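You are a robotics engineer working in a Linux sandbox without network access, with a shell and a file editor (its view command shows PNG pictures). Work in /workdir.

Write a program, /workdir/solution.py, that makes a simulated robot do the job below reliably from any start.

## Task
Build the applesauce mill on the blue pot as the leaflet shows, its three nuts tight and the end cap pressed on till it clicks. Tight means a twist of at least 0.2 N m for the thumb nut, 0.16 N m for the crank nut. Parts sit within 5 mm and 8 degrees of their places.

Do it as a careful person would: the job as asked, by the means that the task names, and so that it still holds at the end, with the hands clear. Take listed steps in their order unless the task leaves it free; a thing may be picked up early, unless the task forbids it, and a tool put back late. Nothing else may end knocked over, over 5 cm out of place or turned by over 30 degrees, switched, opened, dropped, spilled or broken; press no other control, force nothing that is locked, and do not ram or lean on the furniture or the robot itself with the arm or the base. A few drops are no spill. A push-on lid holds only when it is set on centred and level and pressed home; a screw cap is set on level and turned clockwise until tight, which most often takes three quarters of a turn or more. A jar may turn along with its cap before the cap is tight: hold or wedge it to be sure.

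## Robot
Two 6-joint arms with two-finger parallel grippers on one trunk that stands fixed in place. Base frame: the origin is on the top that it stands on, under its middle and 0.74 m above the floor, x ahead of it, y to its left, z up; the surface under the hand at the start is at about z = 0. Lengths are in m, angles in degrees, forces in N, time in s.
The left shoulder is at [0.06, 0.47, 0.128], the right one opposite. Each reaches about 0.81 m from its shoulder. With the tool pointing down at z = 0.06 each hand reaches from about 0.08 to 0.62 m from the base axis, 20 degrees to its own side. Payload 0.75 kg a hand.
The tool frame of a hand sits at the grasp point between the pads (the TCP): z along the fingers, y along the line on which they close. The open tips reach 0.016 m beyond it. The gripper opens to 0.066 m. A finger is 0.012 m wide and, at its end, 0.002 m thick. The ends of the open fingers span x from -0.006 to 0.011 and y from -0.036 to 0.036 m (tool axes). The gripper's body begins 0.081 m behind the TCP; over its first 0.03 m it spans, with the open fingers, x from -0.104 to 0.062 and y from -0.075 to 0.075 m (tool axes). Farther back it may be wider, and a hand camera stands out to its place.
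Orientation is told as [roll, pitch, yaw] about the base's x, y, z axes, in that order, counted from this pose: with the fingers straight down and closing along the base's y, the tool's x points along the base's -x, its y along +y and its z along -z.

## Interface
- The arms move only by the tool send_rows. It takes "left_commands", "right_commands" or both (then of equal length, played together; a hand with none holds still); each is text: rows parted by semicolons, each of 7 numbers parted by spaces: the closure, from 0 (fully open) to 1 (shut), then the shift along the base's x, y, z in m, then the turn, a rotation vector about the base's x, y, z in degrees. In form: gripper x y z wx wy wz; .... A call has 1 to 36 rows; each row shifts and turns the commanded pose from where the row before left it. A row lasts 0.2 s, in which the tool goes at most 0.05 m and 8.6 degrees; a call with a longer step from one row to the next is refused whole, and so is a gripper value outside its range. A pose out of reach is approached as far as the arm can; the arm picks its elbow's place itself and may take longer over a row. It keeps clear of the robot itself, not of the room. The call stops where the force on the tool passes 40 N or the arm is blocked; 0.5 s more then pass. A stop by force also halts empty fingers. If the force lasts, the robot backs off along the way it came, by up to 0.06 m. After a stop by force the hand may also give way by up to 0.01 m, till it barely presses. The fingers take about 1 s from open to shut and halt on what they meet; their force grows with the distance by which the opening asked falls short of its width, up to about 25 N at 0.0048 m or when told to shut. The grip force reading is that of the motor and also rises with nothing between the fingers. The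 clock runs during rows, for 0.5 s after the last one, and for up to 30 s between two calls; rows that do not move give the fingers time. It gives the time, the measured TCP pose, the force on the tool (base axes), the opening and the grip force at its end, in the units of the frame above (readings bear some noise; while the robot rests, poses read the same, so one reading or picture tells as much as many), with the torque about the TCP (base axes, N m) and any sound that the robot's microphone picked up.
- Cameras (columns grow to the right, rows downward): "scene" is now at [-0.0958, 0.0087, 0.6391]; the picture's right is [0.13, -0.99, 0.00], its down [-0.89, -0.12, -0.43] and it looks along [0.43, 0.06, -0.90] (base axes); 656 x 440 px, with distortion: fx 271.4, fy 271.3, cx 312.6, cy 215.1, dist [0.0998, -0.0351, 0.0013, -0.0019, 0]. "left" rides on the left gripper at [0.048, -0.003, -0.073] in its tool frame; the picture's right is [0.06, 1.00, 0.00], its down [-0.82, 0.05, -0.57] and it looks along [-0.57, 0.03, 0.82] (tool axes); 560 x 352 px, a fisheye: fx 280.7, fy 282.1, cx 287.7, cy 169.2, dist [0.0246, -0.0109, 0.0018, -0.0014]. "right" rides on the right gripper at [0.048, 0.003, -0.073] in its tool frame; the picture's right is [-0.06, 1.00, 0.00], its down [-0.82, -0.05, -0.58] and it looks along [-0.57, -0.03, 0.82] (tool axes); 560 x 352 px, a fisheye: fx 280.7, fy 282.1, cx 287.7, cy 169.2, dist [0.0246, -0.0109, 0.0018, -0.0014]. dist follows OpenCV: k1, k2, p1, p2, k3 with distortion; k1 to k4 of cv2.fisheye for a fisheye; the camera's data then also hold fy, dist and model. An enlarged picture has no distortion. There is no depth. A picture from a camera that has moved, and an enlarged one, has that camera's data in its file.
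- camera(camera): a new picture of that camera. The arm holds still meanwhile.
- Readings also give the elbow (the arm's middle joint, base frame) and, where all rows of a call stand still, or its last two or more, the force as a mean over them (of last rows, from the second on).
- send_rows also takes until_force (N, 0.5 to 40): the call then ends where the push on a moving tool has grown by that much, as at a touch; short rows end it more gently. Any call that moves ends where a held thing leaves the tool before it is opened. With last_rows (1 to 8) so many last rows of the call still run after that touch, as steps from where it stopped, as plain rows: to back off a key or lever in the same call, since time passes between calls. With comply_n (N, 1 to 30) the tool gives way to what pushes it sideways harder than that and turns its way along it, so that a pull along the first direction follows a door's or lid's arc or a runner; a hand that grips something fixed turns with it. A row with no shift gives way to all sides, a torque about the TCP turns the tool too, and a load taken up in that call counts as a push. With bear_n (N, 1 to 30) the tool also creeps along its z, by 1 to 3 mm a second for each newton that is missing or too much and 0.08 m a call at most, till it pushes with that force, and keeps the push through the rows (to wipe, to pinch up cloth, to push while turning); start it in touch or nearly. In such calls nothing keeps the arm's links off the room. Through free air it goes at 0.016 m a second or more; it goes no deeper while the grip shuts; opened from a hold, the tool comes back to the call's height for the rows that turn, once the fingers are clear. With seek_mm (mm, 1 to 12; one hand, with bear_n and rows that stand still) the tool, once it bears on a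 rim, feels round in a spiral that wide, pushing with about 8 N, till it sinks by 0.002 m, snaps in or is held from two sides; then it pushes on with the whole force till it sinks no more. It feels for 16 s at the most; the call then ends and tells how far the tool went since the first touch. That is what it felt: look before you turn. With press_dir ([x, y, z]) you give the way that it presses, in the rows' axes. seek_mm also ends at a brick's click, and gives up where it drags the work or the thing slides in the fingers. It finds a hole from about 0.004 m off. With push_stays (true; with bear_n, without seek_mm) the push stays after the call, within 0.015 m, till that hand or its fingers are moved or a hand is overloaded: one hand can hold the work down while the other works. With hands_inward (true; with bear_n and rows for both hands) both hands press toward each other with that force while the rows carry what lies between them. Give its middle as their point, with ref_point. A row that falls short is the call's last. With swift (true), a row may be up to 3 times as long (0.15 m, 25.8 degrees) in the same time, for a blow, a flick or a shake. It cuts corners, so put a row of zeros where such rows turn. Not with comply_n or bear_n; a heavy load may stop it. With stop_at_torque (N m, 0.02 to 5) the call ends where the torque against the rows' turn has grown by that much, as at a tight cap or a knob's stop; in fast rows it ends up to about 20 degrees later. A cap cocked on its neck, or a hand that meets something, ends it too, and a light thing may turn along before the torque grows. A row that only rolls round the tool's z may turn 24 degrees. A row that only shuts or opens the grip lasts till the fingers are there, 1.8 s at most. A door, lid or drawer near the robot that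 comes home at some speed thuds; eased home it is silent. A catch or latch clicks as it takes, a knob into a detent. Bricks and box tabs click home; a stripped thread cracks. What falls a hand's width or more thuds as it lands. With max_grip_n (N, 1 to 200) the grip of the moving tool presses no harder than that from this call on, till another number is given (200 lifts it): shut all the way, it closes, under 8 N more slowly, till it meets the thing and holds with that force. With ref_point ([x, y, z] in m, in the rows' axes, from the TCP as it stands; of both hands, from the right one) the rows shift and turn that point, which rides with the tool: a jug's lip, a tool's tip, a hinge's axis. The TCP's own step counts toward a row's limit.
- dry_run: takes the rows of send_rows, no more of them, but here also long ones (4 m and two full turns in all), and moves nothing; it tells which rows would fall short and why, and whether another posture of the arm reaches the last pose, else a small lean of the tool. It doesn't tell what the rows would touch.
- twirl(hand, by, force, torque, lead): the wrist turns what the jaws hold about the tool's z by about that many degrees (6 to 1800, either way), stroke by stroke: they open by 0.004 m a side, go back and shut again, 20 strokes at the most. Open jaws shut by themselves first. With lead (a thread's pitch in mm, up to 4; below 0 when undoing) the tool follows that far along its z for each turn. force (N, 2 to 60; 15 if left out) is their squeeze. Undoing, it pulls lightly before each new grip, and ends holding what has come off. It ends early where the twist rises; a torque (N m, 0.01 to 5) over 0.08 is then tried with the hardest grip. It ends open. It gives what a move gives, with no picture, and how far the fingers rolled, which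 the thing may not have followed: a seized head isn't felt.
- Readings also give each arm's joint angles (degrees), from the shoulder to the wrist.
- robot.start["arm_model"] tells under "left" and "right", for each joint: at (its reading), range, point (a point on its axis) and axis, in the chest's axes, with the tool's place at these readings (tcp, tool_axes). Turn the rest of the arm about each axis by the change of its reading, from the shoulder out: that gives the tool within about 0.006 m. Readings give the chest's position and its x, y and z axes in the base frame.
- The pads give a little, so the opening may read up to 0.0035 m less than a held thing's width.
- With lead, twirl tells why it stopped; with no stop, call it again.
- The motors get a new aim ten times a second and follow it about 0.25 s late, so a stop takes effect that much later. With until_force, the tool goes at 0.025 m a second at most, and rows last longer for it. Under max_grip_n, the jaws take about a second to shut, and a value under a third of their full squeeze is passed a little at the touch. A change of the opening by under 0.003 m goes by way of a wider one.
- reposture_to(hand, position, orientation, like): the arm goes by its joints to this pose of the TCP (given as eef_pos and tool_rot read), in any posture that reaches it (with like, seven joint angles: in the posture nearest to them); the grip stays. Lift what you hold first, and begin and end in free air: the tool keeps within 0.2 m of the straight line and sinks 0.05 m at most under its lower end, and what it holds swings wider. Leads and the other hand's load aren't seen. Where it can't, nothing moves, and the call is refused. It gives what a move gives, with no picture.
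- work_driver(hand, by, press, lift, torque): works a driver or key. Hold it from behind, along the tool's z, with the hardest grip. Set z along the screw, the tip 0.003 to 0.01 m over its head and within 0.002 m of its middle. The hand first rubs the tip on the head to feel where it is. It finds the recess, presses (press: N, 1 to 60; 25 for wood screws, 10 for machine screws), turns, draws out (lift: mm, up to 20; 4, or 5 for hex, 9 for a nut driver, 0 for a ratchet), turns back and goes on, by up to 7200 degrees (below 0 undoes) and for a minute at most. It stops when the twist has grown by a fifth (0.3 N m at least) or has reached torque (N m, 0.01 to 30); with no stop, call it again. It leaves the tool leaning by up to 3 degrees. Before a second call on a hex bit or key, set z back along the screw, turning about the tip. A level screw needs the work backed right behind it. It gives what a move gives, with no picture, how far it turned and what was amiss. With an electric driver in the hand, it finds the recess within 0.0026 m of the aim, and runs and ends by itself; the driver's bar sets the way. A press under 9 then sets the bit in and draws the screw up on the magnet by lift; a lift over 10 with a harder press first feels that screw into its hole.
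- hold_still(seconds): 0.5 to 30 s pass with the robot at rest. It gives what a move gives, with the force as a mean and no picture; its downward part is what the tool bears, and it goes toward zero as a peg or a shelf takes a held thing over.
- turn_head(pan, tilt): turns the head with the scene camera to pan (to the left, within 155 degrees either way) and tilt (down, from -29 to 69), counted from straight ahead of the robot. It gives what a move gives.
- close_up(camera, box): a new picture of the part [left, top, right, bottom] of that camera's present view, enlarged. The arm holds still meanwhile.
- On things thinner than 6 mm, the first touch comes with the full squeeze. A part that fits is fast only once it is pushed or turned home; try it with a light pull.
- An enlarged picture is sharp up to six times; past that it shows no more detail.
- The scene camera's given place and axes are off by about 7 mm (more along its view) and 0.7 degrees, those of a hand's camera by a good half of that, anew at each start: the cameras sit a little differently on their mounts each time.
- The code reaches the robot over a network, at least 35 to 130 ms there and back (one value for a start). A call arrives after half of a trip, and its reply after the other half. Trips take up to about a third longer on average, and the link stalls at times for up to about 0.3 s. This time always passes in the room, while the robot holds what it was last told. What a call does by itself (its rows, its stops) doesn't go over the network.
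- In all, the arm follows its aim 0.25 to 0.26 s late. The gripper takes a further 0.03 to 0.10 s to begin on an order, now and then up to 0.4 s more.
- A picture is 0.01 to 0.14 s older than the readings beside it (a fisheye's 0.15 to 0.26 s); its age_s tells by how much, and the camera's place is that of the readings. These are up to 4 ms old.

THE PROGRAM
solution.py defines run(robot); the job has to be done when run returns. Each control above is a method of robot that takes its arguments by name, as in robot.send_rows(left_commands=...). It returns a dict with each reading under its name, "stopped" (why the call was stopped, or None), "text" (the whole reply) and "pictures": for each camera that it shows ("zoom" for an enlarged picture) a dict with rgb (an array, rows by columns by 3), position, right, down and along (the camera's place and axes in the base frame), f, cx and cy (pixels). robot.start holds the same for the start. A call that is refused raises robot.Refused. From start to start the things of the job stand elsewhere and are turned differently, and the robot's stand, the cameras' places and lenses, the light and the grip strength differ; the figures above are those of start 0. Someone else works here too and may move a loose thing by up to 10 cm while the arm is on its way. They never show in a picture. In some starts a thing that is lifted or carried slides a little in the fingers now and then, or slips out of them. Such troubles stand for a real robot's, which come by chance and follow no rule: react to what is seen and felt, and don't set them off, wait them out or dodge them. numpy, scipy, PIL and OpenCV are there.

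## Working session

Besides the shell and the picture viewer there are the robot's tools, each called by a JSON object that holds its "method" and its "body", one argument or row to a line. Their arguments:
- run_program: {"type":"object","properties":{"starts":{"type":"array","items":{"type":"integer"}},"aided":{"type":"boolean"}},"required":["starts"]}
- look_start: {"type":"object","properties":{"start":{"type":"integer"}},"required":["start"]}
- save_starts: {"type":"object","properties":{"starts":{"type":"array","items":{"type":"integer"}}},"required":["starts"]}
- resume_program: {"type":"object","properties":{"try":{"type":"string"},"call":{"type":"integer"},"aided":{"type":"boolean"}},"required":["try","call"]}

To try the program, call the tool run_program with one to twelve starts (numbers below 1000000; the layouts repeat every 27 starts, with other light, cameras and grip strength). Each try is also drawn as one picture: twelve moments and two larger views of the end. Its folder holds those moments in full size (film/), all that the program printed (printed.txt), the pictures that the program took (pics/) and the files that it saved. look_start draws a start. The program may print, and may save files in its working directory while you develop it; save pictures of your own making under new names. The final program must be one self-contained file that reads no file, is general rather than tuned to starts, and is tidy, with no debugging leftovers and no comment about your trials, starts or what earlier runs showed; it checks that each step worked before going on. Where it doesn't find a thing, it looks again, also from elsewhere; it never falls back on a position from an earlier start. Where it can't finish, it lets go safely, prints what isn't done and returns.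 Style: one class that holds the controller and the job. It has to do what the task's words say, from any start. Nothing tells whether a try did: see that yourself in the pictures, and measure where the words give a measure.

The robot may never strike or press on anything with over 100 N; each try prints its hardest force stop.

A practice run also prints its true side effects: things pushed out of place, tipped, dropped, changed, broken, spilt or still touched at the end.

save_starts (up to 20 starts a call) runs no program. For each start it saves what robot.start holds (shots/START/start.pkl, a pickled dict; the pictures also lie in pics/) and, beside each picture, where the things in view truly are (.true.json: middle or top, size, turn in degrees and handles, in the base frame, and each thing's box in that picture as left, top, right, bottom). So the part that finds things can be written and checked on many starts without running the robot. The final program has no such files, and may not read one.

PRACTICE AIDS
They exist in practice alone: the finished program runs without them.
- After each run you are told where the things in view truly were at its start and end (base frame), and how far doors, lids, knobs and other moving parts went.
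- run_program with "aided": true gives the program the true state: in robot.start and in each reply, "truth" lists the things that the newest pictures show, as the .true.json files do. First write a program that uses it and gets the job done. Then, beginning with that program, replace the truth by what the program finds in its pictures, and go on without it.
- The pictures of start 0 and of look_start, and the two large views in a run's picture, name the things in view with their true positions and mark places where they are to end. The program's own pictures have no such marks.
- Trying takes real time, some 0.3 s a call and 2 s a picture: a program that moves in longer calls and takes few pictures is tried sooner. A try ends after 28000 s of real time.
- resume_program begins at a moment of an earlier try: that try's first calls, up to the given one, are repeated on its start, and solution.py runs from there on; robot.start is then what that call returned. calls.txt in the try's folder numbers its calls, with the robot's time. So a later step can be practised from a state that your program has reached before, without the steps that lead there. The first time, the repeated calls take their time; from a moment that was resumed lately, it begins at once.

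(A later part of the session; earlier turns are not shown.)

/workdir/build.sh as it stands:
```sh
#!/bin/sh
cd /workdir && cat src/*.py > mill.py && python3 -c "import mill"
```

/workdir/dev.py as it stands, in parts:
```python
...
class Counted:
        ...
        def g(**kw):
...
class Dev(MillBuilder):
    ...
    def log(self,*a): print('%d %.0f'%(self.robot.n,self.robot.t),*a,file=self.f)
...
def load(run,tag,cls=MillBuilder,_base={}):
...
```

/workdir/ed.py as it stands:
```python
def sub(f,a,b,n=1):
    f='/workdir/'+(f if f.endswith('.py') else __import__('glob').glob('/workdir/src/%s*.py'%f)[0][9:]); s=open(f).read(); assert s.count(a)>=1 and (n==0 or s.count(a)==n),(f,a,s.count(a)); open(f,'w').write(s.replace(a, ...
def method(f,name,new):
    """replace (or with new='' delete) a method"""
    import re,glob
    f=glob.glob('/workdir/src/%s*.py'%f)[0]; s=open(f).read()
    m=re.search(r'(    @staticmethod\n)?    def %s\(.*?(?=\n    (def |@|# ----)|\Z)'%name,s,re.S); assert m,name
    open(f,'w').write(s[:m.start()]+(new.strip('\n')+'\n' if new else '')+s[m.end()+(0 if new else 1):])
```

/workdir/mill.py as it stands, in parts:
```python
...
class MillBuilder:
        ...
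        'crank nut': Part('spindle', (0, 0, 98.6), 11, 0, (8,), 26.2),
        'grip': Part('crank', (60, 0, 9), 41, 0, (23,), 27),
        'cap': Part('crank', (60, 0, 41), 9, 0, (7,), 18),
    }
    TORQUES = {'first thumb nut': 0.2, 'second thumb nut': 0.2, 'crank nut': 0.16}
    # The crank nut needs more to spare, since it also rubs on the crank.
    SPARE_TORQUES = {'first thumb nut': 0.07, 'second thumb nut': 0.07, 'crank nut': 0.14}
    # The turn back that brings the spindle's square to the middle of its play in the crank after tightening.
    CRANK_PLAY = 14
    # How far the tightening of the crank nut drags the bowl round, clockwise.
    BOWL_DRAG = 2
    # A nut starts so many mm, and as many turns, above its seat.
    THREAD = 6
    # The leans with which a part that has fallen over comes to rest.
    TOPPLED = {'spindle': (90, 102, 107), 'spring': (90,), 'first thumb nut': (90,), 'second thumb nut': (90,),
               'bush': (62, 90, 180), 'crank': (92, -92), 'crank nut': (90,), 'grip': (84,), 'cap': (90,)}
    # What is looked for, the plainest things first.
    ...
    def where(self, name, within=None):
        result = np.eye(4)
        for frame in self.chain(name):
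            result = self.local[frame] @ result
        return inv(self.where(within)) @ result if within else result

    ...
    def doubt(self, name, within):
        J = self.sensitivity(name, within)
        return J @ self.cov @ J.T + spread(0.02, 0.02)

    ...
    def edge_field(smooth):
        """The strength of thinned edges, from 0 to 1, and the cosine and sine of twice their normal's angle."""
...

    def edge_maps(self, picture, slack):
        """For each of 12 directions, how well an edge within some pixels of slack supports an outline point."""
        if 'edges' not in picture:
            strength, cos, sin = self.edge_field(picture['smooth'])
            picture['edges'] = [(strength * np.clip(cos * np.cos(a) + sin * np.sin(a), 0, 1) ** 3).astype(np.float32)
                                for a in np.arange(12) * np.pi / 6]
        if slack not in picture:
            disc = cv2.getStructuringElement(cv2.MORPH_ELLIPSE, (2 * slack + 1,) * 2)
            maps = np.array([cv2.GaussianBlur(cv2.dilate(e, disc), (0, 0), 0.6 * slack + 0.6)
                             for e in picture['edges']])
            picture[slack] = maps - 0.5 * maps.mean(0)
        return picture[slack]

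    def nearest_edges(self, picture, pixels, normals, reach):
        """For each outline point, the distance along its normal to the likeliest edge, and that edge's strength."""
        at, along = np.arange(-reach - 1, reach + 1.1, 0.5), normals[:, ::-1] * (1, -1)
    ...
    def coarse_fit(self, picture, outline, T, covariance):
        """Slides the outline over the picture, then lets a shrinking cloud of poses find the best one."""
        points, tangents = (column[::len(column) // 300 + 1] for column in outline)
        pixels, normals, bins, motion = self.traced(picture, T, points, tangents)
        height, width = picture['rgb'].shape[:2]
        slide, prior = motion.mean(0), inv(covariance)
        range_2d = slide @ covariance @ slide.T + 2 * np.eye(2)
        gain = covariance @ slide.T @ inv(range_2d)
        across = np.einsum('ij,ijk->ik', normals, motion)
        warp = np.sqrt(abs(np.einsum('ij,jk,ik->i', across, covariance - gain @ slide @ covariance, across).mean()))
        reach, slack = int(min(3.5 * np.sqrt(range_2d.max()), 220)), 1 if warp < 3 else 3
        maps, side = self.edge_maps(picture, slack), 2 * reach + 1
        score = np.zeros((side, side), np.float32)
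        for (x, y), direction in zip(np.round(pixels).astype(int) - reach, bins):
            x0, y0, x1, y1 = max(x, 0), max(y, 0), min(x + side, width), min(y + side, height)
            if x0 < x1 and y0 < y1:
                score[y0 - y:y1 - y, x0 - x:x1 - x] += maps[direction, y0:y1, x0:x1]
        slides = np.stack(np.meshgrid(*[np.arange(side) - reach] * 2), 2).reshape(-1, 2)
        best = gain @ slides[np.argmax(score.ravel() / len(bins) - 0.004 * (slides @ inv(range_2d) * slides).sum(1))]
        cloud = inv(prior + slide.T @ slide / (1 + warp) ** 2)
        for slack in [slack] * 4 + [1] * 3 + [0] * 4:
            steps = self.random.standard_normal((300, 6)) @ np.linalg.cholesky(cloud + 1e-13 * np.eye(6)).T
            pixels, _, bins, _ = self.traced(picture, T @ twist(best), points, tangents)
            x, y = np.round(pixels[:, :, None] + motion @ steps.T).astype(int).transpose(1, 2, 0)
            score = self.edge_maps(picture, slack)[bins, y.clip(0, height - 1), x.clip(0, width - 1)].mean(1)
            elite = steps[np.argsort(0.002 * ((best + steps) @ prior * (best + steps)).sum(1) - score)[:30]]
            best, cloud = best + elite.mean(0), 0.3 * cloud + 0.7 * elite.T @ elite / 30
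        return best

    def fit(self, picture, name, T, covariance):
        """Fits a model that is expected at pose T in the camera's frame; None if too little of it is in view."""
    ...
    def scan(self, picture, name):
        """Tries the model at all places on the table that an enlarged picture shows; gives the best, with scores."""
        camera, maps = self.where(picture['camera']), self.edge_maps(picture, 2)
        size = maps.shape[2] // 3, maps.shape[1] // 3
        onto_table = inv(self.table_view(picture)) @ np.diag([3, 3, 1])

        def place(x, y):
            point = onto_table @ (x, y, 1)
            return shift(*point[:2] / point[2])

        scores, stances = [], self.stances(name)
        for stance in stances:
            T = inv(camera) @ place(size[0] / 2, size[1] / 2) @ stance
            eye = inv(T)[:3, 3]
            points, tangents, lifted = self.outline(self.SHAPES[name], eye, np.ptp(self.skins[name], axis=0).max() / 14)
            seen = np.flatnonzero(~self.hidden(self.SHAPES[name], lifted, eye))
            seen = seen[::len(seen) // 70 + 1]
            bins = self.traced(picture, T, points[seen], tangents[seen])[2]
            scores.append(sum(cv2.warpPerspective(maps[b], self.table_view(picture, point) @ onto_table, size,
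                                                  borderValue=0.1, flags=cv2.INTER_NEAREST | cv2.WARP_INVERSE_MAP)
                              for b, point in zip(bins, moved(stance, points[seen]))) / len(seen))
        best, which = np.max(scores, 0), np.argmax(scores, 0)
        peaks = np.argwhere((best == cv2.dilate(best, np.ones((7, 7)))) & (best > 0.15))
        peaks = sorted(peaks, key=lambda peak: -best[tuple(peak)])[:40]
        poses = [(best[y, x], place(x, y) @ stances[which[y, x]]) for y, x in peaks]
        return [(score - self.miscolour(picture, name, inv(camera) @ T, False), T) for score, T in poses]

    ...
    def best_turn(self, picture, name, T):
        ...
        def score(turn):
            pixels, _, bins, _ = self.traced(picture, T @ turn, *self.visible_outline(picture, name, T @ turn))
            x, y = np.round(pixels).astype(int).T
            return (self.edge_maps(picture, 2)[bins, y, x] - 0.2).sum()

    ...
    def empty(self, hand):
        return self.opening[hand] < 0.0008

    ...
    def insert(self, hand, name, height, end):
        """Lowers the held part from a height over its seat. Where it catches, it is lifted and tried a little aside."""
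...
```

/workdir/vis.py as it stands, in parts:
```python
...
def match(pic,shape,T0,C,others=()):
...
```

```bash
cd /workdir; awk '/SAVE held crank nut/{f=1} /BACK/{f=0} f&&/roll|LINE|REVOLVE|TRUE crank nut/' runs/047_start365/log.txt | grep -v PLAY| sed 's/lead \[[^]]*\]//' | cut -c1-150; cat t1.py; grep -E "SURVEY|CLAIM washer|PICK washer" runs/047_start365/log.txt | cut -c1-150
```

```text
875 1224 LINE crank nut 11
882 1232 LINE crank nut 10.2
893 1244 TRUE crank nut [0.348, 0.073, 0.196] yaw -163.0 tilt 1 [0.188, 0.204] | est [348.1  75.5 191.1] yaw 134.2 tilt 0.8
893 1244 REVOLVE crank -92 300
894 1246   roll -88 to -142 T -0.04  0.0423 rel 0 base -1 play 0 tilt 9
904 1267   roll 302 to 160 T 0.06  0.0251 rel 141 base -161 play 1 tilt 9
909 1276   roll -319 to -159 T 0.01  0.0421 rel 141 base -161 play 1 tilt 9
918 1292   roll 170 to 10 T 0.02  0.0253 rel 146 base 34 play 0 tilt 9
938 1332   roll 300 to 151 T 0.02  0.0265 rel 78 base 27 play 4 tilt 9
941 1338   roll -300 to -149 T 0.02  0.0424 rel 78 base 32 play -1 tilt 11
946 1345   roll 300 to 151 T 0.04  0.0259 rel 11 base 27 play 3 tilt 10
949 1351   roll -299 to -149 T -0.01  0.0419 rel 11 base 32 play 0 tilt 11
955 1359   roll 300 to 151 T 0.02  0.0256 rel 308 base 27 play 3 tilt 10
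958 1364   roll -299 to -149 T 0.00  0.0426 rel 313 base 35 play 0 tilt 10
964 1373   roll 300 to 151 T 0.08  0.0267 rel 244 base 27 play 4 tilt 9
967 1378   roll -299 to -149 T -0.01  0.0419 rel 244 base 32 play 1 tilt 10
973 1387   roll 300 to 151 T 0.08  0.0251 rel 178 base 25 play 5 tilt 7
976 1393   roll -300 to -149 T 0.02  0.042 rel 178 base 36 play -2 tilt 8
979 1398   roll 300 to 151 T -0.02  0.0267 rel 105 base 23 play 7 tilt 5
982 1404   roll -300 to -149 T 0.02  0.0417 rel 105 base 27 play 4 tilt 6
988 1411   roll 144 to -5 T 0.05  0.0251 rel 243 base 22 play 8 tilt 4
989 1412   roll 15 to 10 T 0.08  0.0251 rel 258 base 22 play 8 tilt 4
990 1413   roll 15 to 25 T -0.01  0.0251 rel 273 base 22 play 8 tilt 4
991 1414   roll 15 to 40 T 0.02  0.0251 rel 287 base 21 play 9 tilt 4
992 1415   roll 15 to 55 T 0.05  0.0251 rel 302 base 21 play 9 tilt 4
993 1416   roll 15 to 70 T 0.04  0.0251 rel 317 base 21 play 8 tilt 3
994 1417   roll 15 to 85 T 0.04  0.0251 rel 331 base 20 play 10 tilt 3
995 1418   roll 15 to 100 T 0.05  0.0251 rel 346 base 20 play 10 tilt 2
996 1419   roll 15 to 115 T 0.06  0.0251 rel 1 base 20 play 10 tilt 2
997 1420   roll 15 to 130 T 0.03  0.0251 rel 16 base 20 play 10 tilt 2
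998 1421   roll 15 to 145 T 0.05  0.0251 rel 31 base 20 play 10 tilt 2
999 1422   roll 15 to 160 T 0.05  0.0251 rel 46 base 20 play 10 tilt 2
1002 1427   roll -309 to -149 T 0.02  0.042 rel 46 base 28 play 5 tilt 4
1008 1433   roll 15 to -134 T 0.06  0.0267 rel 55 base 22 play 9 tilt 4
1009 1434   roll 15 to -119 T 0.04  0.0267 rel 70 base 22 play 9 tilt 4
1010 1435   roll 15 to -104 T 0.06  0.0267 rel 85 base 22 play 9 tilt 3
1011 1436   roll 15 to -89 T 0.08  0.0267 rel 100 base 22 play 9 tilt 3
1012 1437   roll 15 to -74 T 0.09  0.0267 rel 115 base 22 play 9 tilt 2
1013 1438   roll 15 to -59 T 0.22  0.0267 rel 124 base 17 play 13 tilt 2
1014 1438   roll 7 to -52 T 0.21  0.0267 rel 129 base 14 play 15 tilt 2
1015 1440   roll 8 to -44 T 0.30  0.0267 rel 133 base 10 play 18 tilt 2
1016 1440   roll 3 to -41 T 0.29  0.0267 rel 134 base 9 play 18 tilt 2
1017 1441   roll 3 to -38 T 0.33  0.0267 rel 135 base 7 play 19 tilt 2
1018 1442   roll 2 to -35 T 0.36  0.0267 rel 137 base 6 play 19 tilt 1
1019 1443   roll 0 to -35 T 0.33  0.0267 rel 137 base 6 play 19 tilt 2
1020 1444   roll 0 to -35 T 0.31  0.0267 rel 137 base 6 play 19 tilt 2
1021 1444   roll 2 to -33 T 0.40  0.0267 rel 138 base 5 play 20 tilt 2
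1022 1445   roll 0 to -33 T 0.36  0.0267 rel 138 base 5 play 20 tilt 2
1023 1446   roll 0 to -33 T 0.32  0.0267 rel 138 base 5 play 20 tilt 2
from dev import *
import glob
def tiles_of(run):
    """runs of six tile pictures"""
    ns=[int(f[-8:-4]) for f in sorted(glob.glob('runs/%s*/st/p0*.pkl'%run))]
    log={int(l.split()[3]):l.split()[4:] for l in open(glob.glob('runs/%s*/log.txt'%run)[0]) if ' PIC ' in l}
    bare=[n for n in ns if log.get(n)==['scene']]
    out=[];i=0
    while i<len(bare):
        j=i
        while j+1<len(bare) and bare[j+1]==bare[j]+1: j+=1
        if j-i>=5: out.append(bare[i:j+1])
        i=j+1
    return out
if __name__=='__main__':
    for s in range(334,344): print(s,[(t[0],len(t)) for t in tiles_of('044_start%d'%s)])
29 17 CLAIM washer [ 0.56 -0.33] False q0.33 c0.15
30 17 CLAIM washer [ 0.29 -0.46] False q0.27 c0.09
56 77 CLAIM washer [ 0.56 -0.3 ] False q0.48 c0.13
61 80 CLAIM washer [ 0.25 -0.42] False q0.17 c0.01
75 108 CLAIM washer [ 0.28 -0.4 ] False q0.20 c0.09
79 115 SURVEY ['washer MISSING'] [array([0.55, 0.08]), array([ 0.54, -0.61])] wall 336
354 498 CLAIM washer [0.09 0.37] True q0.94 c0.05
387 498 PICK washer left tilt 30
405 535 PICK washer left tilt 0
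```

```bash
cd /workdir; cat > ctr.py <<'E'
import re,glob,sys,numpy as np
for d in sorted(glob.glob('runs/%s*'%sys.argv[1])):
    rows={};tag=''
    for l in open(d+'/log.txt'):
        w=l.split()
        if len(w)>3 and w[2]=='SAVE': tag=''.join(x[:3] for x in w[3:-2])
        m=re.match(r'(\d+) \d+ TRUE (pot|collar|bowl) (\[[^]]*\])',l)
        if m: rows.setdefault((int(m[1]),tag),{})[m[2]]=np.array(eval(m[3]))[:2]*1e3
    out=[];last=None
    for (n,tag),r in rows.items():
        if 'pot' in r and 'collar' in r:
            v=tuple((r['collar']-r['pot']).round().astype(int).tolist()+(r.get('bowl',r['collar'])-r['pot']).round().astype(int).tolist())
            if last is None or abs(np.subtract(v,last)).sum()>1: out.append('%s %s'%(tag,v)); last=v
    print(d[-3:],'; '.join(out))
E
python3 ctr.py 047
```

```text
360 helcol (0, 1, 0, 1); helbow (0, 1, 1, 0); tigfirthunut (0, 2, 0, 3); tigsecthunut (1, -2, 1, -3); helbus (1, -2, 2, -2); revcra (2, 1, 3, 2)
361 helcol (0, 1, 0, 1); helbow (0, 1, -1, 2); tigfirthunut (1, -1, 3, -2); tigsecthunut (0, 2, 0, 4); helbus (0, 2, -1, 3); revcra (0, 1, 1, 3); helgri (0, 1, 0, 1)
362 helcol (0, 0, 0, 0); tigfirthunut (0, 2, -1, 3); tigsecthunut (2, 0, 3, -1); helbus (1, 0, 2, 1); revcra (1, -1, 0, -2)
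363 helcol (0, 0, 0, 0); helsie (-1, 0, -1, 2); tigfirthunut (0, 1, -1, 3); tigsecthunut (1, -1, 2, -2); revcra (1, 0, 3, 1)
364 helcol (-1, 0, -1, 0); helbow (-2, 0, -3, 0); tigfirthunut (-1, 2, -1, 4); tigsecthunut (0, -1, 1, -3); helcranut (0, -1, 1, -1); revcra (1, 0, 3, 0)
365 helcol (2, 0, 2, 0); tigfirthunut (0, 2, -1, 4); tigsecthunut (1, -2, 2, -3); revcra (1, -1, 3, 0)
366 helcol (-1, 1, -1, 1); tigfirthunut (-1, 1, -2, 2); tigsecthunut (0, -2, 0, -3); revcra (1, 0, 3, 0)
367 helcol (1, -1, 1, -1); helfirthunut (1, -1, 0, -2); tigfirthunut (-1, 2, -2, 3); tigsecthunut (-1, -1, 0, -3); helbus (-1, -1, -2, 0); revcra (1, -1, 3, 0)
368 helcol (0, -1, 0, -1); tigfirthunut (-1, 1, -2, 2); tigsecthunut (-1, -1, -1, -3); revcra (1, 0, 1, 3)
369 
370 helcol (-1, -1, -1, -1); helspi (-1, -1, -2, -2); tigfirthunut (0, 1, 0, 3); tigsecthunut (2, 0, 3, -2); helbus (2, 0, 4, 0); revcra (1, 0, 2, -2)
371 helcol (0, 1, 0, 1); helbow (0, 1, 1, 0); helfirthunut (0, 1, 0, 1); tigfirthunut (0, -2, 1, -4); tigsecthunut (0, 2, 0, 3); revcra (0, 1, 0, -1)
```

```bash
cd /workdir; cat > ctr2.py <<'E'
from dev import *
import re,glob
for d in sorted(glob.glob('runs/047*')):
    if d.endswith('369'): continue
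    m=load(d[5:],'revolve_bar'); r={}
    for l in open(d+'/log.txt'):
        if 'REVOLVE bar' in l: break
        k=re.match(r'(\d+) \d+ TRUE (pot|collar|bowl) (\[[^]]*\])',l)
        if k: r[k[2]]=np.array(eval(k[3]))[:2]*1e3
    e=(m.where('bowl')-m.where('pot'))[:2,3]*1e3
    print(d[-3:],'true',r['bowl']-r['pot'],'est',e.round(1),'err',(e-r['bowl']+r['pot']).round(1),'collar',r['collar']-r['pot'],((m.where('collar')-m.where('pot'))[:2,3]*1e3).round(1))
E
OMP_NUM_THREADS=1 python3 ctr2.py
```

```text
360 true [ 1. -3.] est [ 1.3 -3.3] err [ 0.3 -0.3] collar [ 1. -2.] [-1.9  0.1]
361 true [0. 4.] est [-0.9  3.4] err [-0.9 -0.6] collar [0. 2.] [0.2 3.4]
362 true [ 3. -1.] est [ 3.2 -0.8] err [0.2 0.2] collar [2. 0.] [ 2.7 -0.3]
363 true [ 2. -2.] est [ 1.4 -1.9] err [-0.6  0.1] collar [ 1. -1.] [ 0.8 -1.7]
364 true [ 1. -3.] est [0.6 1. ] err [-0.4  4. ] collar [ 0. -1.] [0.1 0.1]
365 true [ 2. -3.] est [2.5 1.4] err [0.5 4.4] collar [ 1. -2.] [3.1 0. ]
366 true [ 0. -3.] est [-2.2  0.5] err [-2.2  3.5] collar [ 0. -2.] [-1.4 -0. ]
367 true [ 0. -3.] est [-0.2 -3.6] err [-0.2 -0.6] collar [-1. -1.] [-0.5 -2.3]
368 true [-1. -3.] est [0. 0.] err [1. 3.] collar [-1. -1.] [ 1.9 -0.2]
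370 true [ 3. -2.] est [ 7.7 -1.4] err [4.7 0.6] collar [2. 0.] [-1.   2.9]
371 true [0. 3.] est [-1.1  3.6] err [-1.1  0.6] collar [0. 2.] [-0.8  2.7]
```

```bash
cd /workdir; cat > mem.py <<'E'
from dev import *
import resource
m=load('047_start360',19)
tiles=[load('047_start360',n).pic for n in range(14,20)]
print([t['rgb'].shape for t in tiles], resource.getrusage(0).ru_maxrss//1024)
t=time.process_time()
r=[max((g for p in tiles for g in m.scan(p,n)),key=lambda g:g[0]) for n in ('bowl','washer','crank')]
print([(round(float(s),3),T[:2,3].round(3)) for s,T in r],resource.getrusage(0).ru_maxrss//1024,round(time.process_time()-t,1))
m=load('047_start360','before_collar'); t=time.process_time()
for n in m.SOUGHT[2:]:
    fs=[m.fit(p,n,m.where(n,'scene camera'),m.doubt(n,'scene camera')) for p in tiles]
    print(n,round(max(f['quality'] for f in fs if f),2),end='; ')
print(resource.getrusage(0).ru_maxrss//1024,round(time.process_time()-t,1))
E
OMP_NUM_THREADS=1 python3 mem.py; cat > /tmp/e.py <<'E'
import sys; sys.path.insert(0,'/workdir')
from ed import *
method('20','edge_maps','''    def edge_maps(self, picture, slack):
        """For each of 12 directions, how well an edge within some pixels of slack supports an outline point."""
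        if 'edges' not in picture:
            picture['edges'] = self.edge_field(picture['smooth'])
        if slack not in picture:
            strength, cos, sin = picture['edges']
            disc = cv2.getStructuringElement(cv2.MORPH_ELLIPSE, (2 * slack + 1,) * 2)
            maps = np.empty((12, *strength.shape), np.float32)
            for edges, a in zip(maps, np.radians(np.arange(0, 360, 30, np.float32))):
                edges[:] = strength * cv2.pow(np.clip(cos * np.cos(a) + sin * np.sin(a), 0, 1), 3)
                edges[:] = cv2.GaussianBlur(cv2.dilate(edges, disc), (0, 0), 0.6 * slack + 0.6)
            maps -= 0.5 * maps.mean(0)
            picture[slack] = maps.astype(np.float16)
        return picture[slack]
''')
sub('50','''        camera, maps = self.where(picture['camera']), self.edge_maps(picture, 2)
''','''        camera, maps = self.where(picture['camera']), self.edge_maps(picture, 2).astype(np.float32)
''')
sub('50','''[bins, y, x] - 0.2).sum()''','''[bins, y, x] - 0.2).sum(dtype=float)''')
sub('20','''            score = self.edge_maps(picture, slack)[bins, y.clip(0, height - 1), x.clip(0, width - 1)].mean(1)''','''            score = self.edge_maps(picture, slack)[bins, y.clip(0, height - 1), x.clip(0, width - 1)].mean(1, float)''')
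sub('00','CRANK_PLAY = 14','CRANK_PLAY = 25')
E
python3 /tmp/e.py; ./build.sh; awk 'length>120' mill.py; OMP_NUM_THREADS=1 python3 mem.py; grep -n "edge_maps" mill.py; diff mill_046.py mill.py
```

```text
[(444, 656, 3), (444, 656, 3), (444, 656, 3), (444, 656, 3), (444, 656, 3), (444, 656, 3)] 129
[(0.516, array([0.5 , 0.43])), (0.545, array([0.31, 0.21])), (0.425, array([ 0.57, -0.3 ]))] 327 3.3
bowl 0.71; pot 0.89; collar 0.99; sieve 0.88; bar 0.96; paddle 0.85; holder 0.78; first thumb nut 0.78; second thumb nut 0.79; washer 0.86; bush 0.94; crank nut 0.77; grip 0.72; cap 0.88; crank 0.73; spring 0.72; 485 1.0
[(444, 656, 3), (444, 656, 3), (444, 656, 3), (444, 656, 3), (444, 656, 3), (444, 656, 3)] 129
[(0.516, array([0.5 , 0.43])), (0.545, array([0.31, 0.21])), (0.425, array([ 0.57, -0.3 ]))] 214 3.2
bowl 0.71; pot 0.89; collar 0.99; sieve 0.88; bar 0.96; paddle 0.85; holder 0.78; first thumb nut 0.78; second thumb nut 0.79; washer 0.86; bush 0.94; crank nut 0.77; grip 0.72; cap 0.88; crank 0.73; spring 0.72; 290 1.1
551:    def edge_maps(self, picture, slack):
613:        maps, side = self.edge_maps(picture, slack), 2 * reach + 1
626:            score = self.edge_maps(picture, slack)[bins, y.clip(0, height - 1), x.clip(0, width - 1)].mean(1, float)
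1056:        camera, maps = self.where(picture['camera']), self.edge_maps(picture, 2).astype(np.float32)
1115:            return (self.edge_maps(picture, 2)[bins, y, x] - 0.2).sum(dtype=float)
231c231
<     CRANK_PLAY = 14
---
>     CRANK_PLAY = 25
554,556c554
<             strength, cos, sin = self.edge_field(picture['smooth'])
<             picture['edges'] = [(strength * np.clip(cos * np.cos(a) + sin * np.sin(a), 0, 1) ** 3).astype(np.float32)
<                                 for a in np.arange(12) * np.pi / 6]
---
>             picture['edges'] = self.edge_field(picture['smooth'])
557a556
>             strength, cos, sin = picture['edges']
559,561c558,563
<             maps = np.array([cv2.GaussianBlur(cv2.dilate(e, disc), (0, 0), 0.6 * slack + 0.6)
<                              for e in picture['edges']])
<             picture[slack] = maps - 0.5 * maps.mean(0)
---
>             maps = np.empty((12, *strength.shape), np.float32)
>             for edges, a in zip(maps, np.radians(np.arange(0, 360, 30, np.float32))):
>                 edges[:] = strength * cv2.pow(np.clip(cos * np.cos(a) + sin * np.sin(a), 0, 1), 3)
>                 edges[:] = cv2.GaussianBlur(cv2.dilate(edges, disc), (0, 0), 0.6 * slack + 0.6)
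>             maps -= 0.5 * maps.mean(0)
>             picture[slack] = maps.astype(np.float16)
624c626
<             score = self.edge_maps(picture, slack)[bins, y.clip(0, height - 1), x.clip(0, width - 1)].mean(1)
---
>             score = self.edge_maps(picture, slack)[bins, y.clip(0, height - 1), x.clip(0, width - 1)].mean(1, float)
1054c1056
<         camera, maps = self.where(picture['camera']), self.edge_maps(picture, 2)
---
>         camera, maps = self.where(picture['camera']), self.edge_maps(picture, 2).astype(np.float32)
1113c1115
<             return (self.edge_maps(picture, 2)[bins, y, x] - 0.2).sum()
---
>             return (self.edge_maps(picture, 2)[bins, y, x] - 0.2).sum(dtype=float)
1821a1824,1826
>             # The closing fingers may turn what they grip.
>             self.unsettle()
>             self.watch('left', name, 0.04)
```

```bash
cd /workdir; cp mill.py solution.py
```

```text
(no output)
```

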